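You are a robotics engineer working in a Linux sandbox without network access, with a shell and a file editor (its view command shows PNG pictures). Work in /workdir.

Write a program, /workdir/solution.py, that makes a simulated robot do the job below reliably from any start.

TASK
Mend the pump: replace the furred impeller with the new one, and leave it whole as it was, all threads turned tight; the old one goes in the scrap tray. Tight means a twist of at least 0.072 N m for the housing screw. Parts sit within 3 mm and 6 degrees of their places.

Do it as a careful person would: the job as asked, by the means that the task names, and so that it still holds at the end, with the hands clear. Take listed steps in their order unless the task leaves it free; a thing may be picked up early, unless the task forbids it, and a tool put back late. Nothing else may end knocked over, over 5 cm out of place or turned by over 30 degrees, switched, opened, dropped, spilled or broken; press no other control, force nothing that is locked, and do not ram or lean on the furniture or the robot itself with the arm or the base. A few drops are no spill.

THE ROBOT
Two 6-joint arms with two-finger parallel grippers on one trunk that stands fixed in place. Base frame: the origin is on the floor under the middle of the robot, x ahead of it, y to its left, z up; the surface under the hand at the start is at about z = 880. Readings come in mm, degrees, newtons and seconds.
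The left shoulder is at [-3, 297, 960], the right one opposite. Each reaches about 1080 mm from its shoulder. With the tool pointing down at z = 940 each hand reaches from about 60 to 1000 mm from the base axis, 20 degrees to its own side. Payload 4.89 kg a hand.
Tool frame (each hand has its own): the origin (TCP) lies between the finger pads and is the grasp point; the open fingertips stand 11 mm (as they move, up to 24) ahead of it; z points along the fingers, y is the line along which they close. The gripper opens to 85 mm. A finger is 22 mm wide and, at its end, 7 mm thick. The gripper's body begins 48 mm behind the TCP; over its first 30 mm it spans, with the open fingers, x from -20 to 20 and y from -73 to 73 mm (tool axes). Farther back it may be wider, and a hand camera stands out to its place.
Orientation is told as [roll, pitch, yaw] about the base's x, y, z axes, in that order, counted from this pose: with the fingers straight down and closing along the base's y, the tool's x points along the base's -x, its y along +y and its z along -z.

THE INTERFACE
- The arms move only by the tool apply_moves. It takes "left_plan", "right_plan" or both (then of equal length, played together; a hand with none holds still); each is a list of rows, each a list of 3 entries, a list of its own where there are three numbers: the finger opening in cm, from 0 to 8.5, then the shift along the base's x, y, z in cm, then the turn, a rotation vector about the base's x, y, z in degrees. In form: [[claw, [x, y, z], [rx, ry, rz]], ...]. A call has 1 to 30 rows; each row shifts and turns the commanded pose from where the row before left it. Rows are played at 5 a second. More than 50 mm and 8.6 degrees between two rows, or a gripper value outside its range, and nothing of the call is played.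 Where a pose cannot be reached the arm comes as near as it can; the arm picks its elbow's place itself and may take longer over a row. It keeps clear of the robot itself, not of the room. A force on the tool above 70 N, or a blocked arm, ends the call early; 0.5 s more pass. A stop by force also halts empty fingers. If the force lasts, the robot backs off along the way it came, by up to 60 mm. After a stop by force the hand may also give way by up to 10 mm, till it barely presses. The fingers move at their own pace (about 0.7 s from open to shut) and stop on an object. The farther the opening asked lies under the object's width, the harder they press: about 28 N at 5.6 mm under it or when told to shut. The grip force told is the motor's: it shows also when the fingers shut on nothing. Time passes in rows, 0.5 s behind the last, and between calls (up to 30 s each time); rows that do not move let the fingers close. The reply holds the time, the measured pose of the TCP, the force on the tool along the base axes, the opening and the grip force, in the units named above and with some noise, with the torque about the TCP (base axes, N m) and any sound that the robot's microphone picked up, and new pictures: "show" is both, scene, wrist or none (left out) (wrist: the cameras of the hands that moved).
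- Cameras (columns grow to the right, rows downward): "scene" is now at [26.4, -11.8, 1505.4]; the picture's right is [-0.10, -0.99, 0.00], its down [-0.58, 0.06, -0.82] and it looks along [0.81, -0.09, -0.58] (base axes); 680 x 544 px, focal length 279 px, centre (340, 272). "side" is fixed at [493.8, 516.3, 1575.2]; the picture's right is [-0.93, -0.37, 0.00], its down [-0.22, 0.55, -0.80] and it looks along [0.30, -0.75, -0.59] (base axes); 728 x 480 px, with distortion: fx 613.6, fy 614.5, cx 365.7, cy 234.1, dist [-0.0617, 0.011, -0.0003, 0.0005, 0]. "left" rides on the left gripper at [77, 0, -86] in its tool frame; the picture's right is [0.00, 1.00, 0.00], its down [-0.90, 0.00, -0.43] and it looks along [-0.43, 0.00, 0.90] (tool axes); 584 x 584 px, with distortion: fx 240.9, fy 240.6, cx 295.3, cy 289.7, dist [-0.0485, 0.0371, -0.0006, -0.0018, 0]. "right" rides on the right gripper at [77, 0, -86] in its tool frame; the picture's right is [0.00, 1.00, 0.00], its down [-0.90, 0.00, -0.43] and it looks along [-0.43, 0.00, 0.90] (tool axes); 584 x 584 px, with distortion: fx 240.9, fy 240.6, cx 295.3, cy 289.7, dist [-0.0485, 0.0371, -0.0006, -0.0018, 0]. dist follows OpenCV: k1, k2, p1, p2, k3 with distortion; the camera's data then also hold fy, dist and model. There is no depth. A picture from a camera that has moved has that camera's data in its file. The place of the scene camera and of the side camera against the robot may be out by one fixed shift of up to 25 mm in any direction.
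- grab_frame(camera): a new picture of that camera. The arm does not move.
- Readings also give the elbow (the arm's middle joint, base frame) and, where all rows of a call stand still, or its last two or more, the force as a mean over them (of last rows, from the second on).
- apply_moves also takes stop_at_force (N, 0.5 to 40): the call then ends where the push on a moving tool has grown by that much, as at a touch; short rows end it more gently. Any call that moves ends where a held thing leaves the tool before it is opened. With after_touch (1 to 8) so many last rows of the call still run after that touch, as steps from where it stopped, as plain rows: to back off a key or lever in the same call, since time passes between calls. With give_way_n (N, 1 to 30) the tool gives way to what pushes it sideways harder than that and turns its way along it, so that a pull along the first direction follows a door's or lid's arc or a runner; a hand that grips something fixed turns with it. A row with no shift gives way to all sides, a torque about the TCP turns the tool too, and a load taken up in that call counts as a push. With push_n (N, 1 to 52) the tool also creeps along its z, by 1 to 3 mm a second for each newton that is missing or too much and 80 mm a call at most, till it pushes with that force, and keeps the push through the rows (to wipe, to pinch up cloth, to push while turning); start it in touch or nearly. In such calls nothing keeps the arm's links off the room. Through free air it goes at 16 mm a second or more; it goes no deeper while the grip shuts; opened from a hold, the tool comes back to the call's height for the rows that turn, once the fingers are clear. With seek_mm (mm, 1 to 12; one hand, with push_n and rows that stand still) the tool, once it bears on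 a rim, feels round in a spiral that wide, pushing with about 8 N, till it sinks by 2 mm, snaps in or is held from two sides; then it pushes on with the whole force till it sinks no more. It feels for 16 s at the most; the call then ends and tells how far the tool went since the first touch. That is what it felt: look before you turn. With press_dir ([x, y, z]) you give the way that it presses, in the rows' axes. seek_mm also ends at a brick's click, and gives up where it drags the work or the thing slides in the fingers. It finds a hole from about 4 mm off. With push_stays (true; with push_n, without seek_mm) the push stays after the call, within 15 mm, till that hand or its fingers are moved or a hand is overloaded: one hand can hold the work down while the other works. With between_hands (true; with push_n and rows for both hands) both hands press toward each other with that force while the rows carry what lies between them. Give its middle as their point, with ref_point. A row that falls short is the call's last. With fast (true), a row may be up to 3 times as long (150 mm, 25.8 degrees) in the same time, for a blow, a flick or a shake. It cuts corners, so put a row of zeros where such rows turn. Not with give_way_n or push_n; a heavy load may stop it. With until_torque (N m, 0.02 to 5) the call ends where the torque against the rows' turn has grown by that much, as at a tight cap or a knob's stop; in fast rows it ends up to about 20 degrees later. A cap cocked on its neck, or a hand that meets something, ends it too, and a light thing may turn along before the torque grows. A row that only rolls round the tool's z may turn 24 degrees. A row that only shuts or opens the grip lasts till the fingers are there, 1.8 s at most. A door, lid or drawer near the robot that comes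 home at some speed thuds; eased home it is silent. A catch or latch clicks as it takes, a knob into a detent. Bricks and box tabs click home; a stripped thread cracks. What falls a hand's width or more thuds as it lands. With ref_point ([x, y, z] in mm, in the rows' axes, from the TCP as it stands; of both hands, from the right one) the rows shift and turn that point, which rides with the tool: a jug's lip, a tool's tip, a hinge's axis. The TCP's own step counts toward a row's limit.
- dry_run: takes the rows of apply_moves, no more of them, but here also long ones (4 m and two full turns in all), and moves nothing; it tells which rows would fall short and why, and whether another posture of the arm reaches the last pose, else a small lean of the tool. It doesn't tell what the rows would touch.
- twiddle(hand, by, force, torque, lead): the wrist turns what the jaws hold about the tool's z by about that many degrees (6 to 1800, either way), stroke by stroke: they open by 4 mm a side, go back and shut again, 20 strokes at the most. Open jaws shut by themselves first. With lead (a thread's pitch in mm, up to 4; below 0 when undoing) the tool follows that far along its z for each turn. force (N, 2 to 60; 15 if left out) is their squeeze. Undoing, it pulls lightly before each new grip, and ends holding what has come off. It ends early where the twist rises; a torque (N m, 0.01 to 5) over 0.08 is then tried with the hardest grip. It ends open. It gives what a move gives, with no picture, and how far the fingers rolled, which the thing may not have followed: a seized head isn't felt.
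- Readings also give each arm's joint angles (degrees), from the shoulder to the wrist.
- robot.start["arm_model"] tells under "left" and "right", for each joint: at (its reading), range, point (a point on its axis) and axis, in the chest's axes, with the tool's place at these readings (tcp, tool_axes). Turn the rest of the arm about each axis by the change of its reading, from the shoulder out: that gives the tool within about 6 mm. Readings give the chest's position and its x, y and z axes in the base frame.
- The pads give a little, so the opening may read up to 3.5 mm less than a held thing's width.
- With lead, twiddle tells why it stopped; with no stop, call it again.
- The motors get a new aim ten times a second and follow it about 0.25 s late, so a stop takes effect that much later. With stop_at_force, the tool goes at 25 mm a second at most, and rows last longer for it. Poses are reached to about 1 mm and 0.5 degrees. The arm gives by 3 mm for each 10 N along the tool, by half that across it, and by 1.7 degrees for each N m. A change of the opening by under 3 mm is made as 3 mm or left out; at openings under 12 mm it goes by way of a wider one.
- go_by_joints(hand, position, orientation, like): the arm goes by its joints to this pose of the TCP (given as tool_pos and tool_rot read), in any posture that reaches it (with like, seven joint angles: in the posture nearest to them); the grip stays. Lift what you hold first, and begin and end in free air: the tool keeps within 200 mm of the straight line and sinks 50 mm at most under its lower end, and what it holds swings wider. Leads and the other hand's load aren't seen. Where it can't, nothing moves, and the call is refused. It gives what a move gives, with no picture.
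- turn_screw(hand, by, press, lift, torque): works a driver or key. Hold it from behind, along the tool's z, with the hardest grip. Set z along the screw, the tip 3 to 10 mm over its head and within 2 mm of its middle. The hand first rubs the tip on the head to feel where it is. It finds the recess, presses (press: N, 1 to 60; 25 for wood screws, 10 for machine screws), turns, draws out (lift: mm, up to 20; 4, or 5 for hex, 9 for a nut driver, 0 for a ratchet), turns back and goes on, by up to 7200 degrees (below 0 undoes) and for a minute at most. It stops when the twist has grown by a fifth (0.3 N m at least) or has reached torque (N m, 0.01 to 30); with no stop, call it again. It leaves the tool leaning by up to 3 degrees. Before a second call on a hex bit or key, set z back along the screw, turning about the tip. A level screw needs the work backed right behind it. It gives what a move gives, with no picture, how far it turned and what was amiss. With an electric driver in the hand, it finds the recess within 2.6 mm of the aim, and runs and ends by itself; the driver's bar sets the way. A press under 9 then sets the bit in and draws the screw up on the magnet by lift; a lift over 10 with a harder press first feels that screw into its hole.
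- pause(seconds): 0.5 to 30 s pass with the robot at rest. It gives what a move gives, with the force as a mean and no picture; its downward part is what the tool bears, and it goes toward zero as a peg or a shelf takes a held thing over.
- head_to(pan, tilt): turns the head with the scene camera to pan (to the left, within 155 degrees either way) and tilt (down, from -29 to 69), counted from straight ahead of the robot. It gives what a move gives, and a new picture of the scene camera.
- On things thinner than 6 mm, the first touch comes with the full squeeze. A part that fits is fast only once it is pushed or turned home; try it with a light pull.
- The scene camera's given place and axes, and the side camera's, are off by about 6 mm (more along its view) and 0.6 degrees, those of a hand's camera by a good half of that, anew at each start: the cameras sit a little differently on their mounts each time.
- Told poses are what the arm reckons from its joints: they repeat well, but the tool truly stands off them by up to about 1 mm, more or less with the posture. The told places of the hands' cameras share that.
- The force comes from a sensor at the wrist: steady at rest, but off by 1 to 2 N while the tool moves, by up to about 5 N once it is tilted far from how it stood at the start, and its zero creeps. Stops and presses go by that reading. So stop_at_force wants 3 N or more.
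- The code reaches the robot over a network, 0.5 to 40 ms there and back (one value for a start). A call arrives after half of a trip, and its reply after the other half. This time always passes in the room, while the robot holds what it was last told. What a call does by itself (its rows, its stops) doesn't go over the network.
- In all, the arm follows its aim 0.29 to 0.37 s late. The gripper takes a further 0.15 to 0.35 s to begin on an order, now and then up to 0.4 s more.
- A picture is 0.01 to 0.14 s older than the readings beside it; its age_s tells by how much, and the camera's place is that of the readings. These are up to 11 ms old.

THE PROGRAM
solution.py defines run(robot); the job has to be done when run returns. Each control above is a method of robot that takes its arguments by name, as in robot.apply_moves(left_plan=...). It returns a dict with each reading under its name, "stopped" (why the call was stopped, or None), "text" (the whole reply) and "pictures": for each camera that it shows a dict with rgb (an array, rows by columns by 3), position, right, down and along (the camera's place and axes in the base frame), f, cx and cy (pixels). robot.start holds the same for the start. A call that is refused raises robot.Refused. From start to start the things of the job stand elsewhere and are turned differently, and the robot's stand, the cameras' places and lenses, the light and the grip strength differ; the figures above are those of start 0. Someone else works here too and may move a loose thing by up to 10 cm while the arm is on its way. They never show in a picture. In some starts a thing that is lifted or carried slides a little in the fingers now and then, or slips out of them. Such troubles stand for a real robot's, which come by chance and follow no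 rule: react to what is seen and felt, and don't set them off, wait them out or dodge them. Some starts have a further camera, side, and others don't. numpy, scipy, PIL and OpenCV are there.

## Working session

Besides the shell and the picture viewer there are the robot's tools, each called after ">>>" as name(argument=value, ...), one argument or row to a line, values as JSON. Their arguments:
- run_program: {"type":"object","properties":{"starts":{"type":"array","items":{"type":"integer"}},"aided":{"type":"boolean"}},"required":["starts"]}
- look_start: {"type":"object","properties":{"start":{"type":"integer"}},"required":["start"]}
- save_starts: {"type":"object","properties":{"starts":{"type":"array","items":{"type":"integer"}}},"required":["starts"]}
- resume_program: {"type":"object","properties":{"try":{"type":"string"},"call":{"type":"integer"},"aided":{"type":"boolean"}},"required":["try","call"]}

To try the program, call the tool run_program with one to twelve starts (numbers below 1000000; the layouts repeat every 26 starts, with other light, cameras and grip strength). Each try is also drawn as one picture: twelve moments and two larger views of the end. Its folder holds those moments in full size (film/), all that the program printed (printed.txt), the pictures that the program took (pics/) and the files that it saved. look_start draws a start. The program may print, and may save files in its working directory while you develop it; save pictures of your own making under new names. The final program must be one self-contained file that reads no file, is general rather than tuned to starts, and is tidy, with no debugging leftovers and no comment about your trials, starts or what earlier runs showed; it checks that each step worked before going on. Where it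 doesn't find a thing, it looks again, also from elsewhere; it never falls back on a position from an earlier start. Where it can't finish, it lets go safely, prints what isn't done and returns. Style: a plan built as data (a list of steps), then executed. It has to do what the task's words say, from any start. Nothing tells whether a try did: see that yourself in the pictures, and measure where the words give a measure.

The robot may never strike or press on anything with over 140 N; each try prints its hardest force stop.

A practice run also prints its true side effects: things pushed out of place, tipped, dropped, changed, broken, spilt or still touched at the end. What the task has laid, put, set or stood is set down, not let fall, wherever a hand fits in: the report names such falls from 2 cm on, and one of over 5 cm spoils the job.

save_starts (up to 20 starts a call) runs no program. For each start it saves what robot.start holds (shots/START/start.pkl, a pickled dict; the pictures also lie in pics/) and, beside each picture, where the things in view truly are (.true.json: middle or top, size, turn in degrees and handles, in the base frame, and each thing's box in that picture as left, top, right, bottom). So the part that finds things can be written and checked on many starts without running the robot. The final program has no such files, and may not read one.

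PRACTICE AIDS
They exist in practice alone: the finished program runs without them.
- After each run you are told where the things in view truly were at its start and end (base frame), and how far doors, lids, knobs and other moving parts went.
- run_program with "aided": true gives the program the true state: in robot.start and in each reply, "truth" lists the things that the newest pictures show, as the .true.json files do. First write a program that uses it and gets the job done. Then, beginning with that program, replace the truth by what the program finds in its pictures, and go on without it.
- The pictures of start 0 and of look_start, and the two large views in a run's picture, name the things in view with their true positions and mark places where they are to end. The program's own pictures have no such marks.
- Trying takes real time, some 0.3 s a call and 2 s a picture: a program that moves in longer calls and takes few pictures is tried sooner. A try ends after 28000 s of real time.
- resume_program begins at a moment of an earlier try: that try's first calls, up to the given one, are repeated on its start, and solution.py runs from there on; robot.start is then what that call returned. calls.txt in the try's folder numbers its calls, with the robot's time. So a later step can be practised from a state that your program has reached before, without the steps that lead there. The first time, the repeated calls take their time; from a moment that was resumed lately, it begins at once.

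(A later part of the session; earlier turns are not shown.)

```bash
cd /workdir && cat src/30_shapes.py src/40_motion.py
```

```text
# ---------------------------------------------------------------------------
# The things of the job. Each frame lies in the middle of the thing's underside
# (the board's: on its top, under the pump), with x away from the pump's outlet.
# ---------------------------------------------------------------------------

PIXEL_OFFSET = 0.5
TABLE_TOP = 880.0
BOARD_MIDDLE, BOARD_HALF, BOARD_THICK = vec(10, 0, 0), (85.0, 280.0), 10.0
PLATE_TOP = 66.0  # the motor's face, over the board
FLANGE_HALF, FLANGE_THICK = (50.0, 56.0), 5.0
BOWL_RADIUS, BOWL_TOP = 39.0, 58.7
INLET_RADIUS, INLET_BORE, INLET_TOP = 16.0, 11.8, 84.1
SCREWS = (vec(0, 48, 0), vec(0, -48, 0))
PINS = (vec(36, 44, 11.1), vec(36, -44, 11.1))
SHAFT_TOP = 21.5
TRAY_HALF, TRAY_FLOOR, TRAY_TOP = (60.0, 47.5), 4.0, 28.0

HOUSING = [(0, BOWL_RADIUS), (BOWL_TOP, BOWL_RADIUS), (BOWL_TOP + 0.1, INLET_RADIUS), (INLET_TOP, INLET_RADIUS)]
STRAINER = [(0, 30), (33, 30), (33.1, 8), (50, 8)]
IMPELLER = [(0, 25), (12, 25), (12.1, 8), (27, 8)]
SCREW = [(-14, 2), (-2, 2), (-1.9, 4.5), (2, 4.5)]  # from the middle of its head
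TRAY = [(0, TRAY_HALF[1]), (TRAY_TOP, TRAY_HALF[1])]
PUMP = [(0, 75), (PLATE_TOP + 5, 75), (PLATE_TOP + BOWL_TOP, 42), (PLATE_TOP + INLET_TOP, 18)]

# The driver's frame lies in its handle's end, with z toward the tip.
BUTT = [(0, 6), (1, 10), (3, 13.3), (6, 15.4), (16.3, 16.3)]
GRIP = [(16.3, 16.3), (54, 16.1), (66, 14.6), (77.5, 12.4)]
COLLAR = [(77.5, 12.4), (84, 12.1), (93, 13.2), (98, 12.4), (101, 9.4), (102, 5)]
SHAFT = [(102.1, 2.9), (189, 2.9)]
BIT = [(189, 2.8), (200, 2.7), (202.5, 2.0), (204.5, 0.8)]
DRIVER = BUTT + GRIP + COLLAR + SHAFT + BIT
TIP = vec(0, 0, 204.5)


def board_shape(eye):
    outline = rectangle(*BOARD_HALF, 0.0, WARM, gap=6.0)
    outline[:, :3] += BOARD_MIDDLE
    outline[faces_eye(outline, eye), 2] = -BOARD_THICK
    return unhidden(outline, eye, lambda points: within(PUMP, points))


def housing_shape(eye):
    flange = rectangle(*FLANGE_HALF, FLANGE_THICK, LIGHT)
    flange = flange[(flange[:, 0] > -49) | (np.abs(flange[:, 1]) > 18)]
    flange[faces_eye(flange, eye), 2] = 0.3
    samples = np.vstack([flange, circle(BOWL_TOP * Z, BOWL_RADIUS, count=72),
                         flanks(eye, [(FLANGE_THICK + 3, BOWL_RADIUS), (BOWL_TOP - 2, BOWL_RADIUS)], gap=5.0)])
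    return np.vstack([unhidden(samples, eye, lambda points: within(HOUSING, points)),
                      circle(INLET_TOP * Z, INLET_BORE, -LIGHT)])


def driver_shape(eye):
    samples = np.vstack([flanks(eye, BUTT, RED, 1.0), flanks(eye, GRIP, -LIGHT), flanks(eye, COLLAR, RED, 1.0),
                         flanks(eye, SHAFT, ANY, 4.0), flanks(eye, BIT, -LIGHT, 1.0),
                         arc(eye, *GRIP[0], Z, RED), arc(eye, *GRIP[-1], -Z, RED), arc(eye, *BIT[0], -Z, -LIGHT)])
    return unhidden(samples, eye, lambda points: within(DRIVER, points))


def bands_shape(eye):
    """The red edges of the handle, which show against any background."""
    return np.vstack([arc(eye, *GRIP[0], Z, RED), arc(eye, *GRIP[-1], -Z, RED), arc(eye, 97.5, 12.5, Z, RED),
                      flanks(eye, COLLAR[1:3], RED, 1.0)])


def handle_shape(eye):
    samples = driver_shape(eye)
    return samples[samples[:, 2] < SHAFT[0][0]]


def plate_shape(eye):
    outline = rectangle(*FLANGE_HALF, 0.0, BLUE)
    return np.vstack([outline[~faces_eye(outline, eye)]]
                     + [circle(screw, 2.8, -LIGHT, 12) for screw in SCREWS]
                     + [circle(pin, 2.3, LIGHT, 12) for pin in PINS])


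def bare_plate_shape(eye):
    return np.vstack([plate_shape(eye), circle(SHAFT_TOP * Z, 3.1, LIGHT, 36)])


def strainer_shape(eye):
    rim = circle(31 * Z, 29.7, BLUE)
    rim[faces_eye(rim, eye), 2] = 3.0
    samples = np.vstack([rim, circle(30.5 * Z, 26.4, -BLUE), spokes(8, 12, 25, 2.35, 32.6, BLUE),
                         flanks(eye, [(6, 29.7), (30, 29.7)], BLUE), flanks(eye, [(35, 8), (49, 8)], BLUE)])
    return unhidden(samples, eye, lambda points: within([(33, 8.5), (50, 8.5)], points))


def impeller_shape(eye, mix):
    samples = np.vstack([circle(3 * Z, 25.1, mix, 60), spokes(6, 11, 23.5, 1.3, 12, LIGHT)])
    return np.vstack([unhidden(samples, eye, lambda points: within([(0, 8.5), (27, 8.5)], points)),
                      circle(27 * Z, 8.1, LIGHT, 20), circle(27 * Z, 3.0, -LIGHT, 16)])


def screw_shape(eye):
    return np.vstack([flanks(eye, SCREW[:2], gap=1.0), arc(eye, *SCREW[0], -Z, ANY)[::4], flanks(eye, SCREW[2:], gap=0.8),
                      arc(eye, *SCREW[2], -Z, ANY)[::2], arc(eye, *SCREW[3], Z, ANY)[::2]])


def hole_shape(eye):
    return circle(FLANGE_THICK * Z, 2.8, -LIGHT, 24)


def tray_shape(eye):
    rim = rectangle(*TRAY_HALF, TRAY_TOP, RED, gap=4.0, corner=10.0)
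    rim[faces_eye(rim, eye), 2] = 10.0
    return rim


def fingers_shape(eye):
    """The outline of the wide open fingers' pads, in the tool's frame."""
    rows = []
    for s in (-1, 1):
        rows += [line((8.5, s * 44.5, 11), (8.5, s * 48, 11), X, -LIGHT, 0.4),
                 line((5.5, s * 42.75, 11), (-5, s * 42.75, 11), -s * Y, -LIGHT, 1.0),
                 line((-10.3, s * 42.5, 4), (-10.3, s * 42.5, -23), -X, -LIGHT, 2.0),
                 line((9, s * 50.65, 9), (9, s * 50.65, 3), s * Y, -LIGHT, 1.0)]
    return np.vstack(rows)


def blueness(view, points):
    """Over a half where the points are bluer than the picture as a whole, under it where they are redder."""
    red, _, blue = view.colours_of(points).mean(axis=0) / np.maximum(np.median(view.rgb[::4, ::4], axis=(0, 1)), 1)
    return blue / (red + blue)


def shows_cross(view, pose):
    """Whether a cross recess shows at the pose's origin: going round it, the brightness swings four times."""
    rings = np.array([circle(0 * Z, radius, count=32)[:, :3] for radius in (1.9, 2.5, 3.1)])
    for x, y in product(np.arange(-1.5, 1.6, 0.3), repeat=2):
        round_it = np.log(view.colours(view.pixels(pose(rings + vec(x, y, 0)))).clip(0).mean(axis=(0, 2)) + 10)
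        swings = np.abs(np.fft.rfft(round_it)) / len(round_it)
        if swings[4] > max(0.015, 1.2 * norm(swings[1:4])):
            return True
    return False


class Thing:
    """Something to look for, which looks the same when turned by its fold."""

    gap, spread = 4.0, vec(10, 10, 1, 0.2, 0.2, 10)
    slide, least_slide = vec(2, 1, 2, 0.3, 3, 2), 2.8  # how it may move in a grip, and what can be seen of that
    # Where to look for it in a grip, the likely places first (across, outward, swivel),
    # in how many pixels round them, and what share of its edges must show there.
    slips, reaches, seen_in_grip = [list(product([0], (0, 3, 6, 9), [0]))], (5, 4, 3, 2, 1.5), SEEN / 2
    lying, middle = np.eye(3), vec(0, 0, 15)

    def __init__(self, name, shape, profile, fold, juts=()):
        self.name, self.fold = name, fold
        self.shape = self.boldest = shape
        self.radius, self.height = max(radius for _, radius in profile), profile[-1][0]
        self.pose = None  # where it was last seen
        self.outline = np.vstack([circle(z * Z, radius) for z, radius in profile] + list(juts))[:, :3]

    def turns(self):
        return yaws(7.5, self.fold / 2)

    def fit(self, views, guess, spread):
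        """Its pose near a guess, and the share of its edges that were found."""
        pose, share = fit_pose(views, self.shape, guess, spread)
        log('      fit', self.name, pose.p, round(pose.yaw, 1), round(pose.tilt, 1), 'share', share, 'colour', float(self.has_its_colour(views[-1], pose)))  #D
        return pose, share * self.has_its_colour(views[-1], pose)

    def has_its_colour(self, view, pose):
        return True

    def shape_in_hand(self, view, pose):
        return view.past_grippers(self.shape, pose)

    def detect(self, view, place, span):
        """Its best fit in a picture, within the span round a place."""
        guesses = scan(view, self.shape, Pose(place, self.lying), self.turns(), span, self.gap)[:5]
        return max((self.fit([view], guess, self.spread) for guess in guesses), key=lambda found: found[1])

    def hull(self):
        """Points round it, in the base frame."""
        return self.pose(self.outline)

    def fall(self, pose):
        """Reckon where it is after it has slipped out of a hand at that pose."""
        self.pose = Pose((*(pose(self.middle) - self.lying @ self.middle)[:2], TABLE_TOP + 5), self.lying)


class Part(Thing):
    """A part of the pump, which is gripped from above by its stem."""

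    def __init__(self, name, shape, profile, fold, depth, **more):
        super().__init__(name, shape, profile, fold, **more)
        self.depth = depth  # how far it must rise to come free
        self.tips, self.width = profile[-2][0] + 2.5, 2 * profile[-1][1]  # of the fingers on its stem
        self.claw = self.width + 20


class Housing(Part):
    """Its two screws, once undone, stay loose in its flange and travel with it."""

    spread, seen_in_grip = vec(10, 10, 2, 3, 3, 10), 0.85 * SEEN

    def __init__(self):
        super().__init__("housing", housing_shape, HOUSING, 360, 57,
                         juts=[rectangle(*FLANGE_HALF, 14.0), line((-68, 0, 35), (-39, 0, 35), Z)])

    def detect(self, view, place, span):
        """After a fall it may stand tilted over an edge."""
        found = [super().detect(view, place, span)]
        if found[0][1] < 0.65:
            guesses = scan(view, self.shape, Pose(found[0][0].p), tilted(self.turns(), 6.5), 18, 3.0)
            found += [self.fit([view], guess, self.spread) for guess in guesses[:3]]
        return max(found, key=lambda each: each[1])


class SmallPart(Part):
    """A light round part, which may lie tilted over an edge."""

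    gap, spread = 2.5, vec(10, 10, 1, 10, 10, 10)

    def turns(self):
        return tilted(yaws(15, self.fold / 2), 19)


class Impeller(SmallPart):
    """The furred impeller is browner than the picture as a whole, the new one is not."""

    def __init__(self, name, mix, blues):
        super().__init__(name, lambda eye: impeller_shape(eye, mix), IMPELLER, 60, 27)
        self.blues = blues

    def has_its_colour(self, view, pose):
        return self.blues[0] <= blueness(view, pose(circle(self.height * Z, 5.5, count=12)[:, :3])) <= self.blues[1]


class Tray(Thing):
    def __init__(self):
        super().__init__("scrap tray", tray_shape, TRAY, 180, juts=[rectangle(*TRAY_HALF, TRAY_TOP)])

    def has_its_colour(self, view, pose):
        red, green, _ = view.colours_of(pose(rectangle(*np.subtract(TRAY_HALF, 8), TRAY_TOP)[:, :3])).T
        return np.mean(green < 0.6 * red) > 0.6


class Screw(Thing):
    """A screw that has jumped out of the housing and lies on its side. It is grey, unlike the wood."""

    spread, lying, tip = vec(3, 0, 3, 0, 10, 0), turn(X * 78), SCREW[0][0] * Z

    def __init__(self):
        super().__init__("screw", screw_shape, SCREW, 360)

    def sightings(self, view, floor, span):
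        """Poses of what may be screws within the span round a place on a floor, each with how well it fits."""
        for points in specks(view, floor + 4 * Z, span):
            _, width, length = np.sqrt(12 * np.abs(np.linalg.eigvalsh(np.cov(points.T))))
            if 13 < length < 23 and 7 < width < 13.5 and blueness(view, points) > 0.47:
                guess = scan(view, self.shape, Pose(points.mean(axis=0) + 0.9 * Z, self.lying), yaws(4, 180), 7, 1.0)[0]
                yield fit_pose([view], self.shape, guess, self.spread, (2, 1.5))


class Driver(Thing):
    """The screwdriver. After a fall it may lean on something, or stand in a screw."""

    spread, lying, middle = vec(10, 5, 10, 0.3, 10, 0), turn(X * 93.2), vec(0, 0, 80)
    slide, least_slide = vec(2, 1, 0, 0.5, 2, 0), 0.8
    slips = [[(0, 0, 0)], list(product(range(-20, 21, 4), (0, 6, 12), range(-20, 21, 4)))]
    reaches = (8, 6, 4, 3, 2, 1.5)
    # By how much the tip points down, and how high the handle's end is over the table.
    attitudes = ((3, 22), (78, 283), (-17, 17), (86, 287), (68, 272), (25, 100), (0, 95), (-38, 17), (48, 170))

    def __init__(self):
        super().__init__("screwdriver", driver_shape, DRIVER, 360)
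        self.boldest = handle_shape

    def shape_in_hand(self, view, pose):
        return bands_shape

    def detect(self, view, place, span):
        best, spread = (None, 0.0), self.spread
        for pitch, height in self.attitudes:
            start = Pose((*place[:2], TABLE_TOP + height), turn(X * (90 + pitch)))
            step = 9 / max(0.2, math.cos(math.radians(pitch)))
            for guess in scan(view, handle_shape, start, yaws(step, 180), span, 5.5)[:3]:
                guess = fit_pose([view], handle_shape, guess, spread, (8, 6, 4, 3))[0]
                best = max(best, self.fit([view], guess, spread), key=lambda found: found[1])
            if best[1] > 0.58:
                break
            spread = vec(10, 10, 10, 10, 10, 0)
        return best

    def fall(self, pose):
        super().fall(pose)
        if pose.tilt > 160:
            self.pose = pose
# ---------------------------------------------------------------------------
# The arms
# ---------------------------------------------------------------------------

OPEN, SHUT = 85.0, 0.0
SWIFT, CARRY, SLOW = 45.0, 30.0, 8.0  # mm a row
STILL = (np.zeros(3), np.zeros(3))
LEAST_ELBOW = 13.0
LEAST_WIDTH = 6.0  # of anything that is held
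PADS, FINGERTIPS = 12.0, 23.0  # ahead of the TCP, when nearly shut


def pointing(direction, yaw):
    """Tool axes: turned by yaw while pointing down, then swung to the direction."""
    return swing(-Z, direction) @ turn(Z * yaw) @ DOWN


def leaning(yaw, lean):
    """Tool axes that point down and, by lean, toward yaw; the fingers close level."""
    return turn(Z * yaw) @ turn(-Y * lean) @ DOWN


def between_pads(held):
    """A held thing's pose in the tool's frame, with its axis brought midway between the pads."""
    axis, flat = held.R[:, 2], vec(1, 0, 1)
    return Pose(held.p * flat, swing(axis, axis * flat) @ held.R)


def slid(held, across, outward, swivel):
    """A held thing's pose in the tool's frame after it has slid between the pads."""
    return Pose(vec(across, 0, PADS + outward), turn(Y * swivel)) @ Pose(-Z * PADS) @ held


class Bumped(Trouble):
    """A hand has met something in what was taken for free air."""


class Slid(Trouble):
    """A held thing has moved too far in the fingers to work with."""


class Arm:
    """The arm's joints, to tell beforehand what it reaches."""

    def __init__(self, model, chest):
        self.at = np.array(model["at"], float)
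        self.limits = np.array(model["range"], float).T
        self.points = chest(model["point"])
        self.axes = np.array(model["axis"], float) @ chest.R.T
        self.tool = chest @ Pose(model["tcp"], np.array(model["tool_axes"], float).T)

    def solve(self, goal):
        """Joint angles for a pose of the tool, or None."""
        angles = self.at.copy()
        for _ in range(50):
            link, points, axes = Pose(), [], []
            for point, axis, change in zip(self.points, self.axes, angles - self.at):
                points.append(link(point))
                axes.append(link.R @ axis)
                link = link @ Pose().turned(turn(axis * change), point)
            tool = link @ self.tool
            miss = np.r_[goal.p - tool.p, 300 * np.radians(rotvec(goal.R @ tool.R.T))]
            if norm(miss) < 0.3:
                return angles
            slopes = np.vstack([np.cross(axes, tool.p - points).T, 300 * np.array(axes).T])
            step = np.degrees(slopes.T @ np.linalg.solve(slopes @ slopes.T + 100 * np.eye(6), miss))
            angles += step * min(1.0, 20 / np.abs(step).max())
            angles[6] = wrap(angles[6])
            angles[:6] = np.clip(angles, *self.limits)[:6]
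        return None

    def reaches(self, *goals, spare=0.0):
        solutions = map(self.solve, goals)
        return all(angles is not None and angles[3] > LEAST_ELBOW + spare for angles in solutions)

    def bearing(self, point):
        """The direction in which the arm reaches out to a point."""
        return heading(point - self.points[0])

    def drawn_in(self, pose):
        """The pose, shifted toward the shoulder as far as it takes to reach it."""
        inward = -turn(Z * self.bearing(pose.p)) @ X
        for distance in range(0, 400, 5):
            if self.reaches(pose.shifted(distance * inward)):
                return pose.shifted(distance * inward)
        raise Trouble("a place is out of the arm's reach")


def gripper(readings, name):
    """The pose and the opening of a gripper."""
    axes = Rotation.from_euler("xyz", readings[f"{name}_tool_rot"], degrees=True).as_matrix() @ DOWN
    return Pose(readings[f"{name}_tool_pos"], axes), float(readings[f"{name}_opening"])


class Hand:
    """One gripper: what it is told, what it reads and what its camera sees."""

    def __init__(self, robot, name, readings):
        self.robot, self.name, self.readings = robot, name, readings
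        chest = Pose(readings["chest position"], np.array(readings["chest axes"], float).T)
        self.arm = Arm(readings["arm_model"][name], chest)
        self.side = 1 if name == "left" else -1
        self.aim = self.pose
        self.claw = min(OPEN, self.opening)
        self.mount = np.zeros(6)  # how its camera sits off the told place
        self.load = self.held = None  # the thing that it holds, and that thing's pose in the tool's frame

    def read(self, what):
        return np.array(self.readings[f"{self.name}_{what}"], float)

    @property
    def pose(self):
        return gripper(self.readings, self.name)[0]

    @property
    def opening(self):
        return gripper(self.readings, self.name)[1]

    @property
    def force(self):
        return self.read("wrist_force")

    @property
    def twist(self):
        """The torque against a roll about the tool's z axis."""
        return float(-self.read("wrist_torque") @ self.pose.R[:, 2])

    @property
    def wrist(self):
        return float(self.read("joint angles")[6])

    def yaw_of(self, pose):
        """The pose's yaw, counted so that the wrist gets there without passing its end."""
        bearing = self.arm.bearing(pose.p)
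        return bearing + wrap(heading(-(swing(pose.R[:, 2], -Z) @ pose.R)[:, 0]) - bearing)

    def steps_to(self, start, goal, pace):
        """Rows (shift, turn) of a straight way."""
        yaws = self.yaw_of(start), self.yaw_of(goal)
        angle = math.hypot(angle_between(start.R[:, 2], goal.R[:, 2]), yaws[1] - yaws[0])
        count = max(1, math.ceil(norm(goal.p - start.p) / pace), math.ceil(angle / min(8.0, pace / 3)))
        while True:
            axes = [pointing(start.R[:, 2] * (1 - t) + goal.R[:, 2] * t, yaws[0] * (1 - t) + yaws[1] * t)
                    for t in np.linspace(0, 1, count + 1)]
            turns = [rotvec(b @ a.T) for a, b in zip(axes, axes[1:])]
            if max(map(norm, turns)) < 8.5:
                return [((goal.p - start.p) / count, by) for by in turns]
            count += 1

    def check_load(self, gone=False):
        if self.load and (gone or self.opening < LEAST_WIDTH):
            lost, self.load = self.load, None
            lost.fall(self.pose @ self.held)
            raise Trouble(f"the {lost.name} has slipped out of the {self.name} hand")

    def play(self, steps, **options):
        """Play rows, rounded to tenths so that no error adds up; gives why they were stopped, or None."""
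        self.check_load()
        rows = np.diff(np.round(np.cumsum(steps, axis=0), 1), axis=0, prepend=0)
        for first in range(0, len(rows), 30):
            plan = []
            for shift, by in rows[first:first + 30]:
                plan.append([self.claw / 10, (shift / 10).tolist(), by.tolist()])
                self.aim = Pose(self.aim.p + shift, turn(by) @ self.aim.R)
            extra = {key: value for key, value in options.items() if first + 30 >= len(rows) or key != "show"}
            self.readings.update(self.robot.apply_moves(**{f"{self.name}_plan": plan}, **extra))
            if self.readings["stopped"]:
                self.aim = self.pose
                log('   STOP', self.name, self.readings['t'], self.readings['stopped'][:150])  #D
            self.check_load("left the tool" in str(self.readings["stopped"]))
            if self.readings["stopped"]:
                return self.readings["stopped"]
        return None

    def way(self, goals, pace):
        starts = (self.aim,) + tuple(goals)
        return [step for start, goal in zip(starts, goals) for step in self.steps_to(start, goal, pace)]

    def move(self, *goals, pace=SWIFT, claw=None, rest=0, **options):
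        """Go through the poses in free air."""
        self.claw = self.claw if claw is None else claw
        stopped = self.play(self.way(goals, pace) + [STILL] * rest, **options)
        if stopped:
            raise Bumped(f"the {self.name} hand was stopped on its way: {stopped}")
        if norm(self.pose.p - self.aim.p) > 6:
            self.aim = self.pose
            raise Trouble(f"the {self.name} hand fell short of its goal")

    def settle(self, goal, pace=CARRY):
        """Go to a pose and take out what the arm is left off it."""
        self.move(goal, pace=pace, rest=2)
        for _ in range(2):
            if norm(self.pose.p - goal.p) < 0.4 and norm(rotvec(self.pose.R @ goal.R.T)) < 0.15:
                break
            self.aim = self.pose
            self.move(goal, rest=2)
        self.aim = self.pose

    def nudge(self, shift):
        """Take a short step and come to rest."""
        if self.play([(shift, np.zeros(3)), STILL, STILL]):
            raise Trouble(f"the {self.name} hand was stopped in a short step")

    def ease_down(self, seat, top, bottom, gap):
        """Lower the load in short steps, between two heights over its seat; where it catches, try a little aside."""
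        for k in range(12):
            self.settle(seat.shifted(Z * top + turn(Z * 137.5 * k) @ X * gap * math.sqrt(k)), pace=SLOW)
            free = self.force[2]
            f0, t0 = self.force, self.read('wrist_torque')  #D
            for _ in range(30):
                self.nudge(-0.7 * Z)
                log('      ease', k, self.pose.p - seat.p, self.force - f0, self.read('wrist_torque') - t0)  #D
                if self.force[2] - free > 1.6:
                    break
                if self.pose.p[2] < seat.p[2] + bottom:
                    return
            self.move(self.aim.shifted(Z * (seat.p[2] + top - self.aim.p[2])), pace=3.0)
        raise Trouble(f"the {self.load.name} does not go down on its seat")

    def feel(self, shift, force=5.0, pace=4.0):
        """Move till the tool meets something; tells whether it did."""
        start = self.aim
        if not self.play(self.way([start.shifted(shift)], pace), stop_at_force=force):
            return False
        self.aim = start.shifted(unit(shift) * ((self.pose.p - start.p) @ unit(shift)))
        return True

    def about(self, point, steps, **options):
        """Play rows that shift and turn a point that is fixed in the tool's frame."""
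        goal = self.aim(point) + sum(shift for shift, _ in steps)
        stopped = self.play(steps, ref_point=[float(v) for v in self.aim.R @ point], **options)
        if not stopped:
            self.aim = self.aim.shifted(goal - self.aim(point))
        return stopped

    def take_up(self, thing, pose):
        self.load, self.held = thing, between_pads(self.pose.inverse() @ pose)

    def shut(self):
        self.claw = SHUT
        self.play([STILL])
        self.play([STILL])
        st(self, 'grip')  #D
        return self.opening

    def grip(self, width):
        """Shut the fingers on something about that wide."""
        if abs(self.shut() - width) > 4.0:
            raise Trouble(f"the {self.name} hand has not got hold")

    def release(self, claw):
        self.load, self.claw = None, claw
        self.play([STILL])
        if self.opening < claw - 6:
            self.play([STILL] * 3)

    def look(self, *goals, pace=SWIFT, claw=None):
        """Go through the poses, come to rest and take a picture."""
        self.move(*goals, pace=pace, claw=claw, rest=2 if goals else 1, show="wrist")
        return self.view()

    def view(self):
        save(self)  #D
        return View(self.readings["pictures"][self.name], self.pose.p, self.mount,
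                    [gripper(self.readings, name) for name in ("left", "right")])

    def sight_load(self, view, slip):
        """The load's pose in the tool's frame as the hand's own camera shows it, and how well that fits."""
        pads, guess = Pose(Z * PADS), slid(self.held, *slip)
        start = view.pose.inverse() @ self.pose

        def held(x):
            return pads.nudged(x) @ pads.inverse() @ guess

        shape = self.load.shape_in_hand(view, self.pose @ guess)
        x, (share,) = fit([(view, shape, lambda x: start @ held(x))], self.load.slide, self.load.reaches)
        return between_pads(held(x)), share - 0.01 * slip[1]

    def follow_load(self, view):
        """Take note if a picture shows that the load has slid in the fingers."""
        load = self.load
        for slips in load.slips:
            seen, share = max((self.sight_load(view, slip) for slip in slips), key=lambda found: found[1])
            jump = np.linalg.norm(seen(load.outline) - self.held(load.outline), axis=1).max()
            log('      in hand', load.name, 'jump', jump, seen(Z * load.height) - self.held(Z * load.height), seen.p - self.held.p, (self.held.inverse() @ seen).yaw, 'pad', seen(Z * 61)[0], share)  #D
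            if share > load.seen_in_grip:
                self.held = seen if jump > load.least_slide else self.held
                return
        raise Slid(f"the {load.name} has moved in the fingers")


def backed(pose, distance):
    return pose.shifted(-distance * pose.R[:, 2])


def sighting(target, distance, axes, pixel_down=-0.15):
    """The tool's pose from which its camera sees the target a little over the picture's middle."""
    way = axes @ CAMERA.R @ unit(vec(0, pixel_down, 1))
    return Pose(target - distance * way - axes @ CAMERA.p, axes)
```

```bash
cd /workdir && cat src/50_bench.py src/60_screws.py
```

```text
# ---------------------------------------------------------------------------
# The bench: where things are, and ways between them
# ---------------------------------------------------------------------------

HEADROOM = 14.0
MARGINS = (8.0, 4.0, 0.0)  # round the hand: the widest that can be had is kept
FENCE = 150.0  # the hands keep before this line behind the pump, unless a thing has fallen there
# Looks for a thing: how far round its last place to search, from how far, at what yaw, and how far aside.
SEARCHES = ((110, 230, 45, 0), (110, 230, -45, 0), (260, 400, 0, 0), (110, 230, 0, 0), (260, 400, 50, 0),
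            (260, 400, -50, 0), (260, 400, 0, 250), (260, 400, 0, -250))


def fits_in(tool, width, claw, obstacles, margin):
    """Whether a hand at that pose keeps clear of the obstacles as it shuts from claw to width."""
    points = tool.inverse()(obstacles)
    near_camera = np.linalg.norm(points - CAMERA.p, axis=-1) < 26 + margin
    return not (in_gripper(points, claw, margin) | in_gripper(points, width, margin) | near_camera).any()


def rough_mount(views):
    """How a hand's camera is shifted on its mount, from where it sees the open fingers."""
    best = (0.0, np.zeros(6))
    for shift in product(range(-8, 9, 4), range(-8, 9, 4), (-5, 5)):
        start = vec(*shift, 0, 0, 0)
        x, shares = fit([(view, fingers_shape, lambda x: CAMERA.nudged(start + x).inverse()) for view in views],
                        vec(5, 5, 5, 0, 0, 0), (12, 9, 7, 5, 3, 2))
        best = max(best, (np.mean(shares), start + x), key=lambda found: found[0])
    return best[1]


class Bench:
    """The main hand does the work; the helper passes the screwdriver and holds it meanwhile."""

    def __init__(self, robot):
        self.robot = robot
        self.readings = dict(robot.start)
        self.left, self.right = (Hand(robot, name, self.readings) for name in ("left", "right"))
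        self.main, self.helper = self.right, self.left
        self.board = self.pump = None
        self.overview = []  # pictures of the whole board
        self.headroom = HEADROOM
        self.housing = Housing()
        self.strainer = SmallPart("strainer", strainer_shape, STRAINER, 45, 27)
        self.old = Impeller("furred impeller", ANY, (0.0, 0.495))
        self.new = Impeller("new impeller", LIGHT, (0.485, 0.72))
        self.tray = Tray()
        self.driver = Driver()
        self.stray = Screw()

    def other(self, hand):
        return self.left if hand is self.right else self.right

    def standing(self):
        things = (self.housing, self.strainer, self.old, self.new, self.tray, self.driver)
        return [thing for thing in things if thing.pose and thing not in (self.left.load, self.right.load)]

    def obstacles(self, but):
        """Points on the motor, on the things that stand about, and on the fence."""
        motor = [rectangle(*FLANGE_HALF, z, gap=6.0)[:, :3] for z in (0, -15, -30, -45)] + [np.array(PINS)]
        behind = max(FENCE, self.board.inverse()(but.hull())[:, 0].max() + 40)
        fence = [line((behind + z / 4, -300, z), (behind + z / 4, 300, z), X, gap=15.0)[:, :3] for z in range(0, 200, 20)]
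        points = [self.pump(np.vstack(motor)), self.board(np.vstack(fence))]
        points += [thing.hull() for thing in self.standing()
                   if thing is not but and (not isinstance(but, Part) or norm((thing.pose.p - self.pump.p)[:2]) > 10)]
        return np.vstack(points)

    def clear_height(self, hand):
        """The height of the TCP at which the hand passes over everything, even with a part hanging by its top."""
        tops = [thing.hull()[:, 2].max() for thing in self.standing()]
        top = max(tops + [self.board.p[2] + PLATE_TOP + SHAFT_TOP])
        return top + self.headroom + FINGERTIPS + (hand.load.height if isinstance(hand.load, Part) else 0)

    def way_over(self, hand, goal):
        """Poses that lead the hand up, across and down to a goal."""
        height = self.clear_height(hand)
        return [hand.arm.drawn_in(pose.shifted(Z * (height - pose.p[2])))
                for pose in (hand.aim, goal) if pose.p[2] < height - 1] + [goal]

    def park(self, hand):
        place = Pose((610, 370 * hand.side, 1170), DOWN)
        if norm(hand.aim.p - place.p) > 3:
            hand.move(*self.way_over(hand, place) if self.board else [place], pace=CARRY if hand.load else SWIFT)

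    def look_at(self, hand, target, distance, yaw):
        """A picture from above; yaw counts from the direction in which the arm reaches out."""
        lean = 30 if target[2] > self.pump.p[2] + INLET_TOP else 0
        pose = sighting(target, distance, leaning(hand.arm.bearing(target) + yaw, lean))
        pose.p[2] = max(pose.p[2], self.clear_height(hand))
        return hand.look(*self.way_over(hand, hand.arm.drawn_in(pose)), claw=None if hand.load else OPEN)

    def find_board(self):
        """Find the board roughly with the head's camera, and choose the main hand."""
        self.park(self.left)
        self.park(self.right)
        for pan, tilt in ((0, 40), (30, 40), (-30, 40), (0, 55), (0, 28)):
            view = View(self.robot.head_to(pan=pan, tilt=tilt)["pictures"]["scene"])
            ahead = view.pose.R[:, 2]
            middle = view.pose.p + ahead * (TABLE_TOP + BOARD_THICK - view.pose.p[2]) / ahead[2]
            guess = scan(view, board_shape, Pose(middle), yaws(4, 44), 400, 10.0)[0]
            board, share = fit_pose([view], board_shape, guess, vec(20, 20, 20, 1, 1, 5))
            log('board', board.p, board.yaw, share)  #D
            if share > 0.6:
                self.board = upright((*board.p[:2], middle[2]), board.yaw)
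                self.housing.pose = self.pump = self.board.shifted(Z * PLATE_TOP)
                self.main, self.helper = (self.right, self.left) if board.p[1] < 5 else (self.left, self.right)
                return
        raise Trouble("the pump's board is not in sight")

    def calibrate(self, hand):
        """Find how the hand's camera sits, from its own fingers, the board and the housing."""
        self.park(self.other(hand))
        hand.mount = np.zeros(6)
        views = [self.look_at(hand, self.board(Z * 60), 340, 0)]
        guess = scan(views[0], board_shape, self.board, yaws(1.5, 7), 80, 4.0)[0]
        views += [self.look_at(hand, guess(Z * 60), 260, yaw * hand.side) for yaw in (-60, 60)]
        rough, terms = rough_mount(views), []
        guess = guess.shifted(views[0].told.R @ rough[:3])
        for view in views:
            def board_seen(x, view=view):
                return view.told.nudged(rough + x[:6]).inverse() @ guess.nudged(x[6:12])
            terms += [(view, board_shape, board_seen),
                      (view, housing_shape, lambda x, seen=board_seen: seen(x) @ Pose(Z * PLATE_TOP).nudged(x[12:])),
                      (view, fingers_shape, lambda x: CAMERA.nudged(rough + x[:6]).inverse())]
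        x, shares = fit(terms, [4, 4, 4, 0.4, 0.4, 0.4, 10, 10, 10, 0.1, 0.1, 5, 2, 2, 0, 0, 0, 2],
                        (16, 12, 9, 7, 5, 4, 3, 2, 1.5, 1.5))
        log('calib', hand.name, guess.p - self.board.p, rough, x, np.array(shares))  #D
        board = guess.nudged(x[6:12])
        self.board = upright(board.p, board.yaw)
        if np.reshape(shares, (3, 3)).mean(axis=0).min() < SEEN:
            raise Trouble(f"the {hand.name} camera does not see the pump on its board")
        hand.mount = rough + x[:6]
        self.housing.pose = self.pump = self.board @ Pose(Z * PLATE_TOP).nudged(x[12:])
        self.overview = views
        for view in views:
            view.pose = view.told.nudged(hand.mount)

    def note_places(self):
        """Find the loose things in the pictures of the whole board; a closer look follows before each is used."""
        self.strainer.pose = self.old.pose = self.pump
        for thing, side in ((self.new, -1), (self.driver, -1), (self.tray, 1)):
            place = self.board(vec(-10, 150 * side, 0))
            pose, share = max((thing.detect(view, place, 130) for view in self.overview), key=lambda found: found[1])
            thing.pose = pose if share >= SEEN else Pose(place, thing.lying)
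            log('noted', thing.name, pose.p - self.board.p, pose.yaw, share)  #D

    def locate(self, thing, hand):
        """Find a thing, first where it was and then farther afield; gives a picture with it near the middle."""
        for span, distance, yaw, aside in SEARCHES:
            for _ in range(2):
                place, target = thing.pose.p, thing.pose(thing.middle)
                if span > 200:
                    place = target = self.board(vec(-50, target[1] - self.board.p[1] + aside, -BOARD_THICK / 2))
                view = self.look_at(hand, target, distance, yaw * -hand.side)
                pose, share = thing.fit([view], thing.pose, thing.spread)
                if share < 0.65:
                    pose, share = thing.detect(view, place, span)
                if share < SEEN and isinstance(thing, Part):
                    pose, share = thing.detect(view, self.pump.p, 50)
                if share < SEEN:
                    break
                thing.pose = pose
                if distance < 300 and norm(pose(thing.middle) - target) < 30:
                    return view
                span, distance = SEARCHES[0][:2]
        raise Trouble(f"the {thing.name} is not to be found")

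    def confirm(self, thing, views):
        """Fix a thing's pose from pictures taken from different sides."""
        spread = np.where(thing.spread > 0, 6.0, 0)
        pose, share = thing.fit(views, thing.pose, spread)
        if share < 0.8 * SEEN:
            pose, _ = fit_pose(views, thing.boldest, thing.pose, 3 * spread, (24, 18, 14, 10, 8, 6, 4, 3))
            pose, share = thing.fit(views, pose, spread)
        if share < 0.8 * SEEN:
            raise Trouble(f"the {thing.name} is no longer where it was seen")
        floors = self.board.p[2] + vec(-BOARD_THICK, 0, PLATE_TOP)
        floor = floors[np.argmin(np.abs(floors - pose.p[2]))]
        if pose.tilt < 3 and abs(floor - pose.p[2]) < 2:
            pose, _ = thing.fit(views, upright((*pose.p[:2], floor), pose.yaw), LEVEL)
        thing.pose = pose

    def free_place(self, part):
        """A bare spot for a part on the table before the board."""
        hand, front = self.main, BOARD_MIDDLE[0] - BOARD_HALF[0]
        half = np.array(FLANGE_HALF if part is self.housing else (part.radius + 8,) * 2) + 5
        wanted = vec(front - half[0] - 10, 0 if part is self.housing else 130, -BOARD_THICK)
        grid = np.stack(np.broadcast_arrays(np.arange(front - 200, front, 2.0)[:, None],
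                                            np.arange(-270, 270, 2.0)[None, :], -BOARD_THICK), -1)
        target = self.board(wanted)
        for yaw in (0, 30, -30):
            view = self.look_at(hand, target, 380, self.board.yaw - hand.arm.bearing(target) + yaw)
            pixels = view.pixels(self.board(grid))
            picture = np.log(np.maximum(view.colours(pixels), 0) + 20)
            rough = cv2.morphologyEx(picture, cv2.MORPH_GRADIENT, np.ones((3, 3))).max(axis=2) > 0.16
            off = picture - np.median(picture[-40:].reshape(-1, 3), axis=0)
            bare = ~rough & (np.abs(off.mean(axis=2)) < 0.6) & (np.ptp(off, axis=2) < 0.2) & view.inside(pixels)
            room = cv2.erode(bare.astype(np.uint8), np.ones(np.ceil(half).astype(int)), borderValue=0) > 0
            cv2.imwrite(f'free{_n[0]}.png', np.vstack([view.colours(pixels)[..., ::-1], np.dstack([bare * 255, room * 255, rough * 255])]))  #D
            spots = grid[room]
            if len(spots):
                spot = spots[np.argmin(np.linalg.norm(spots - wanted, axis=1))]
                log('place', part.name, spot)  #D
                return upright(self.board(spot), self.pump.yaw)
        raise Trouble(f"there is no free place for the {part.name}")


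# ---------------------------------------------------------------------------
# The screwdriver and the screws
# ---------------------------------------------------------------------------

# Where along the driver it is gripped. From behind, the handle's end rests on the gripper's palm.
ON_COLLAR, ON_GRIP, FROM_BEHIND = 86.0, 42.0, 49.3
WIDTHS = {ON_COLLAR: 27.0, ON_GRIP: 31.5, FROM_BEHIND: 29.0}
ROUND_HANDLE = 46.0  # the opening that passes round the handle
LEFT_ROLL = -60.0  # of the left hand's grip against the right one's, when the driver passes between them
OVER_SCREW, FREE_SCREW, TIGHT_SCREW = 21.0, 12.0, 6.8  # heights of the tip over the motor's face
ROUND_BOWL = ((0, 72, 0), (50, 62, 8), (74, 20, 12))  # the tip's way from one side to the back: x, y, lean
STROKE, PRESS, LIFT = 280.0, 3.3, 6.3
THREAD_STROKES, MOST_STROKES = 9, 24  # a stroke takes a screw three quarters round
TIGHT = 0.14  # N m


def driver_grip(driver, along, like, depth=6.0):
    """The tool's pose on the driver, near the axes like: from behind, or across it with the camera toward the tip."""
    if along == FROM_BEHIND:
        return Pose(driver(Z * along), swing(like[:, 2], driver.R[:, 2]) @ like)
    return backed(Pose(driver(Z * along), swing(like[:, 0], driver.R[:, 2]) @ like), depth)


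def across(direction, like):
    """Tool axes with x along the direction, and z as near to like as that leaves it."""
    y = unit(np.cross(like, direction))
    return np.array([direction, y, np.cross(direction, y)]).T


class Screwing(Bench):
    def __init__(self, robot):
        super().__init__(robot)
        self.along = None  # where the driver is gripped now
        self.grip_in_doubt = False
        self.driver_home = None
        self.screw = self.recess = None  # the screw in work, and the height of the recess in its head
        self.strokes_to_go = dict.fromkeys((1, -1), THREAD_STROKES)  # till the screw on each side is out

    @property
    def holder(self):
        return next((hand for hand in (self.left, self.right) if hand.load is self.driver), None)

    def nearer_hand(self, point):
        return self.right if point[1] < 60 else self.left

    def grip_for_pick(self, hand):
        """Where along it and at what pose the hand can grip the loose driver; None if it cannot."""
        driver, along = self.driver.pose, ON_GRIP if hand is self.main else ON_COLLAR
        obstacles, axis = self.obstacles(self.driver), driver.R[:, 2]
        best = across(axis, -Z if axis[2] > -0.7 else turn(Z * hand.arm.bearing(driver.p)) @ X)
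        for margin, roll in product(MARGINS, sorted(range(-60, 61, 15), key=abs)):
            tool = driver_grip(driver, along, turn(axis * roll) @ best, 12.5)
            if tool.R[2, 2] < 0.15 and fits_in(tool, WIDTHS[along], ROUND_HANDLE, obstacles, margin) \
                    and hand.arm.reaches(tool, tool.shifted(Z * 20), backed(tool, 30)):
                return along, tool
        return None

    def pick_driver(self):
        hand = self.nearer_hand(self.driver.pose(self.driver.middle))
        self.park(self.other(hand))
< truncated lines 267-290 >
...d, over the pump if that is in the way."""
        hand = self.holder
        poses, over = (hand.aim, goal), []
        sides = [(pose.p - self.pump.p)[1] for pose in poses]
        if max(sides) > -55 and min(sides) < 55:
            for pose in poses:
                rise = self.pump.p[2] + INLET_TOP + 40 - min(pose(hand.held(end))[2] for end in (0 * TIP, TIP))
                over += [hand.arm.drawn_in(pose.shifted(Z * rise))] if rise > 2 else []
        hand.move(*over, goal, pace=CARRY)

    def measure_driver(self):
        """See how the driver sits in the hand: held across, with both hands' cameras."""
        hand = self.holder
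        if self.along == FROM_BEHIND:
            return hand.follow_load(hand.look())
        views = [hand.look(), self.other(hand).look()]
        best, most = None, 0.6 * SEEN
        for slip in sorted(product(range(-16, 17, 8), [0], range(-25, 26, 5)), key=norm):
            pose, share = fit_pose(views, driver_shape, hand.pose @ slid(hand.held, *slip), vec(4, 4, 4, 3, 3, 0),
                                   self.driver.reaches)
            if share > most + 0.05:
                best, most = pose, share
            if most > SEEN - norm(slip) / 150:
                break
        if not best:
            raise Trouble("the screwdriver is not to be made out in the hand")
        before = hand.held  #D
        hand.held = hand.pose.inverse() @ best
        log('held', hand.name, hand.held.p, hand.held(TIP), 'moved', hand.held(TIP) - before(TIP), most)  #D

    def show_driver(self, along):
        """Hold the driver out to the other hand, low over the board; gives that hand's pose to grip it there."""
        giver, taker, side = self.holder, self.other(self.holder), self.helper.side
        if FROM_BEHIND in (along, self.along):
            axes = {self.helper: pointing(unit(vec(0, -side, -1)), -90 * side),
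                    self.main: pointing(unit(vec(0, side, -1)), 0)}
            place = self.pump.p + vec(-20, 135 * side, 78)
        else:
            axes = {hand: turn(X * -60 * hand.side) @ DOWN for hand in (giver, taker)}
            place = self.pump.p + vec(-20, 135 * side, 130)
        if self.along == FROM_BEHIND:
            self.round_bowl(side)
        giving = Pose(place - axes[giver] @ giver.held(Z * ON_COLLAR), axes[giver])
        if angle_between(giver.aim.R[:, 2], giving.R[:, 2]) > 10 or norm(giver.aim.p - giving.p) > 30:
            self.park(taker)
        self.carry_driver(giving)
        waiting = backed(driver_grip(giving @ giver.held, along, axes[taker]), 105 if along == FROM_BEHIND else 75)
        if along == FROM_BEHIND:
            waiting = waiting.turned(turn(waiting.R[:, 1] * -30), place)
        taker.move(backed(waiting, 75), waiting, claw=54, rest=1)
        self.measure_driver()
        return driver_grip(giver.pose @ giver.held, along, axes[taker])

    def grip_flats(self, hand, closing):
        """Set the palm on the handle's end and grip its two flats; where the opening is too wide, try other rolls.
        Unrolled, the fingers would close along the heading closing in the driver's frame."""
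        giver = self.holder
        if not hand.feel(hand.aim.R[:, 2] * 11, 3.5, 2.0):
            raise Trouble("the palm has not met the screwdriver")
        start, driver = hand.aim, giver.pose @ giver.held
        for miss in (0, 30, -30, 60, -60, 90):
            if miss:
                hand.release(54)
                roll = wrap(90 + miss - closing, 180) - wrap(90 - closing, 180)
                hand.move(start.turned(turn(driver.R[:, 2] * roll), driver.p), rest=1)
            if abs(hand.shut() - WIDTHS[FROM_BEHIND]) < 2.2:
                giver.held = giver.held.nudged(vec(0, 0, 0, 0, 0, miss))
                return
        raise Trouble(f"the {hand.name} hand has not got hold")

    def hand_over(self, along, roll=0.0):
        """The other hand takes the driver. A hand behind it rolls, so that it grips the handle's two flats
        and so that the driver comes back to the board the same way up."""
        giver, taker = self.holder, self.other(self.holder)
        goal = self.show_driver(along)
        driver = giver.pose @ giver.held
        closing = heading(driver.R.T @ goal.R[:, 1])
        if along == FROM_BEHIND:
            goal = backed(goal.turned(turn(driver.R[:, 2] * wrap(90 - closing, 180)), driver.p), 5)
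        elif self.along == FROM_BEHIND:
            giver.move(giver.aim.turned(turn(driver.R[:, 2] * wrap(closing - roll, 180)), driver.p), rest=1)
        log('closing', closing)  #D
        taker.settle(backed(goal, 60))
        if taker.feel(goal.p - taker.aim.p, 8, SLOW):
            raise Trouble("the hand met something on its way to the screwdriver")
        if along == FROM_BEHIND:
            self.grip_flats(taker, closing)
        else:
            taker.grip(WIDTHS[along])
        driver, retreat = giver.pose @ giver.held, 105 if self.along == FROM_BEHIND else 75
        giver.release(54)
        taker.take_up(self.driver, driver)
        log('taken', taker.held.p, taker.held(TIP))  #D
        if along == FROM_BEHIND:
            taker.held.p[2] = -FROM_BEHIND
        self.along, self.grip_in_doubt = along, False
        giver.move(backed(giver.aim, retreat), pace=15)
        giver.move(backed(giver.aim, 70))

    def ready_driver(self):
        """Get the driver into the main hand, from behind."""
        if not self.holder:
            self.pick_driver()
        if self.holder is self.main and (self.along != FROM_BEHIND or self.grip_in_doubt):
            self.hand_over(ON_COLLAR)
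        if self.holder is self.helper:
            self.hand_over(FROM_BEHIND)
        self.park(self.helper)

    def driver_is_home(self):
        return not self.holder and all(norm((self.driver.pose(end) - self.driver_home(end))[:2]) < 25
                                       for end in (0 * TIP, TIP))

    def stow_driver(self):
        """Free the main hand: the driver waits in the left hand, low over the table, or goes back to its place."""
        if self.holder and self.along == FROM_BEHIND:
            self.hand_over(ON_COLLAR)
        if self.holder is self.helper is self.left:
            self.carry_driver(Pose(self.board(vec(-10, 500, 90)), pointing(-Z, -90)))
        else:
            self.return_driver()
            self.park(self.helper)

    def return_driver(self):
        if self.driver_is_home():
            return
        if not self.holder:
            self.pick_driver()
        if self.along == FROM_BEHIND:
            self.hand_over(ON_COLLAR, LEFT_ROLL if self.helper is self.left else 0.0)
        if self.holder is self.left:
            self.hand_over(ON_GRIP if self.along == ON_COLLAR else ON_COLLAR)
        hand, home = self.right, self.driver_home
        self.park(self.left)
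        roll = heading(home.R.T @ -Z) - heading(hand.held.R[2])
        down = home.nudged(vec(0, 0, 0, 0, 0, roll)) @ hand.held.inverse()
        log('roll', roll)  #D
        self.carry_driver(hand.arm.drawn_in(down.shifted(vec(0, -20, 90))))
        hand.move(down.shifted(Z * 20), pace=15)
        if not hand.feel(-Z * 32, 4, 2.5):
            raise Trouble("the screwdriver has not met the board")
        self.driver.pose = home
        hand.release(ROUND_HANDLE)
        hand.move(backed(hand.aim, 45), pace=SLOW)
        self.locate(self.driver, hand)
        if not self.driver_is_home():
            raise Trouble("the screwdriver has not stayed in its place")

    def driver_at(self, point, least_lean=0.0):
        """The main hand's pose that has the tip at a point of the pump's frame, as upright as the arm reaches."""
        hand, tip = self.main, self.pump(point)
        for lean in np.arange(least_lean, least_lean + 14, 0.25):
            axes = pointing(leaning(hand.arm.bearing(tip), lean)[:, 2], 0)
            pose = Pose(tip - axes @ hand.held(TIP), axes)
            if hand.arm.reaches(pose):
                return pose
        raise Trouble("the screw is out of reach")

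    def round_bowl(self, side):
        """Bring the driver to that side of the pump, going round the back, away from the table's edge."""
        if self.tip()[1] * side < 0:
            way = [(x, -y * side, lean) for x, y, lean in ROUND_BOWL]
            way += [(x, y * side, lean) for x, y, lean in ROUND_BOWL[::-1]]
            self.main.move(*(self.driver_at(vec(x, y, OVER_SCREW + 10), lean) for x, y, lean in way), pace=20)

    def tip(self):
        """The driver's tip in the pump's frame."""
        return self.pump.inverse()(self.main.pose(self.main.held(TIP)))

    def at_tip(self, steps, **options):
        return self.main.about(self.main.held(TIP), steps, **options)

    def tip_to(self, height):
        """Rows that take the aim for the tip to that height."""
        rise = self.pump.p[2] + height - self.main.aim(self.main.held(TIP))[2]
        return [(Z * rise / 2, np.zeros(3))] * 2 + [STILL]

    def rolls(self, angle, most=23.5):
        """Rows that roll the driver. Round a tip that is off the tool's axis they must be shorter."""
        most = min(most, math.degrees(1.8 / max(1.0, norm(self.main.held(TIP)[:2]))))
        count = math.ceil(abs(angle) / max(most, 8.0))
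        return [(np.zeros(3), self.main.aim.R[:, 2] * angle / max(1, count))] * count

    def centre_tip(self, rows):
        """Play the rows, see how the driver sits and where the pump has shifted, and centre the tip over the screw."""
        hand = self.main
        self.at_tip(rows + [STILL] * 2, show="wrist")
        view = hand.view()
        hand.follow_load(view)
        pump, share = fit_pose([view], housing_shape, self.pump, vec(1, 1, 0, 0, 0, 0.5))
        log('      pump', pump.p - self.pump.p, pump.yaw, share, 'tip', self.main.held(TIP))  #D
        if share > SEEN:
            self.housing.pose = self.pump = pump
        if abs(hand.held(Z * (FROM_BEHIND + PADS))[0]) > 6.5:
            raise Slid("the screwdriver has slid too far in the grip")
        for _ in range(3):
            miss = self.pump.R @ (self.screw - self.tip()) * FLAT
            if norm(miss) < 0.6:
                break
            self.at_tip([(miss, np.zeros(3))] + [STILL] * 2)

    def press_tip(self):
        """Press the tip into the screw, feeling for it first if its height is not known."""
        if not self.recess:
            if not self.main.feel(-Z * (self.tip()[2] - 3), 3.5, pace=2.0) or self.tip()[2] < FLANGE_THICK + 1:
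                raise Trouble("the screwdriver's tip has not met the screw")
            log('contact', self.tip())  #D
            self.recess = self.tip()[2] - 1.2
        self.at_tip(self.tip_to(self.recess - PRESS))

    def straighten(self):
        """Turn a driver that has slid askew back between the pads, by moving the hand while the screw holds the tip."""
        hand = self.main
        self.press_tip()
        off = hand.held(TIP)[0]
        slack = hand.aim.R[:, 0] * math.copysign(2.0, off)
        hand.play([((hand.aim.R[:, 0] * off + slack) / 3, np.zeros(3))] * 3 + [STILL, (-slack, np.zeros(3))])
        st(hand, 'straightened')  #D
        hand.held = slid(hand.held, 0, 0, -math.degrees(off / (hand.held(TIP)[2] - PADS)))

    def wind_back(self, way):
        """Lift the tip, roll back to where a stroke begins, and stand the driver straight over the screw."""
        hand = self.main
        lift = self.tip_to(self.recess + LIFT) if self.recess else self.tip_to(OVER_SCREW)
        self.centre_tip(lift + self.rolls(hand.side * hand.wrist - way * STROKE / 2))
        for _ in range(3):
            if abs(hand.held(TIP)[0]) < 3.5:
                return
            self.straighten()
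            self.centre_tip(self.tip_to(self.recess + LIFT))
        raise Trouble("the screwdriver does not sit straight in the hand")

    def stroke(self, rows, **options):
        """Press the tip into the screw and roll; tells whether a torque has ended the stroke.
        The recess's height is forgotten if the tip is not in it."""
        hand = self.main
        zero = hand.force[2]
        self.press_tip()
        stopped = self.at_tip(rows, **options)
        log('  stroke', self.readings['t'], self.tip() - self.screw, hand.force, hand.twist, hand.opening)  #D
        off = self.tip() - self.screw
        seated = norm(off[:2]) < 3 and off[2] > FLANGE_THICK and (stopped or hand.force[2] - zero > 2.5)
        self.recess = self.tip()[2] if seated else None
        return bool(stopped)

    @contextmanager
    def at_screw(self, side):
        """Bring the driver over the screw on that side, and lift it off afterwards."""
        hand = self.main
        self.ready_driver()
        self.screw, self.recess = SCREWS[0] * side, None
        self.round_bowl(side)
        beside = vec(0, ROUND_BOWL[0][1] * side, OVER_SCREW + 10)
        try:
            hand.move(self.driver_at(beside), self.driver_at(self.screw + Z * OVER_SCREW), pace=20)
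            self.centre_tip([])
            yield
        finally:
            if hand.load:
                clear = [(self.pump.R @ vec(-5, 6 * side, 0), np.zeros(3))] * 2
                self.at_tip(self.tip_to(OVER_SCREW) + clear + self.rolls(hand.yaw_of(hand.aim)) + [STILL])
                hand.aim = hand.pose
                hand.move(self.driver_at(beside), pace=20)
            tr(self.robot.grab_frame(camera='scene'), 'housing screw')  #D

    def undo(self, side):
        """Turn a screw out of its thread; it stays standing in the housing's flange."""
        with self.at_screw(side):
            for _ in range(MOST_STROKES):
                self.wind_back(-1)
                if not self.stroke(self.rolls(-STROKE), until_torque=0.3) and self.recess:
                    self.strokes_to_go[side] -= 1
                    if self.strokes_to_go[side] <= 0 and self.recess > FREE_SCREW - 1.5:
                        return
            raise Trouble("the screw does not come up")

    def is_tight(self, zero):
        """Turn on in small steps and feel whether the screw resists enough."""
        self.press_tip()
        for _ in range(10):
            self.at_tip(self.rolls(4) + [STILL] * 3)
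            log('   twist', self.main.twist - zero, self.tip(), self.main.force, self.main.opening)  #D
            if self.main.twist - zero > TIGHT:
                return True
        return False

    def tighten(self, side):
        with self.at_screw(side):
            for _ in range(MOST_STROKES):
                self.wind_back(1)
                zero = self.main.twist
                far = self.recess and self.recess > TIGHT_SCREW + 1.5
                stopped = self.stroke(self.rolls(STROKE, 23.5 if far else 10), until_torque=0.07)
                if stopped and self.recess and self.is_tight(zero):
                    if self.tip()[2] > TIGHT_SCREW + 2:
                        raise Trouble("the screw jams before it is home")
                    return
            raise Trouble("the screw does not come tight")
```

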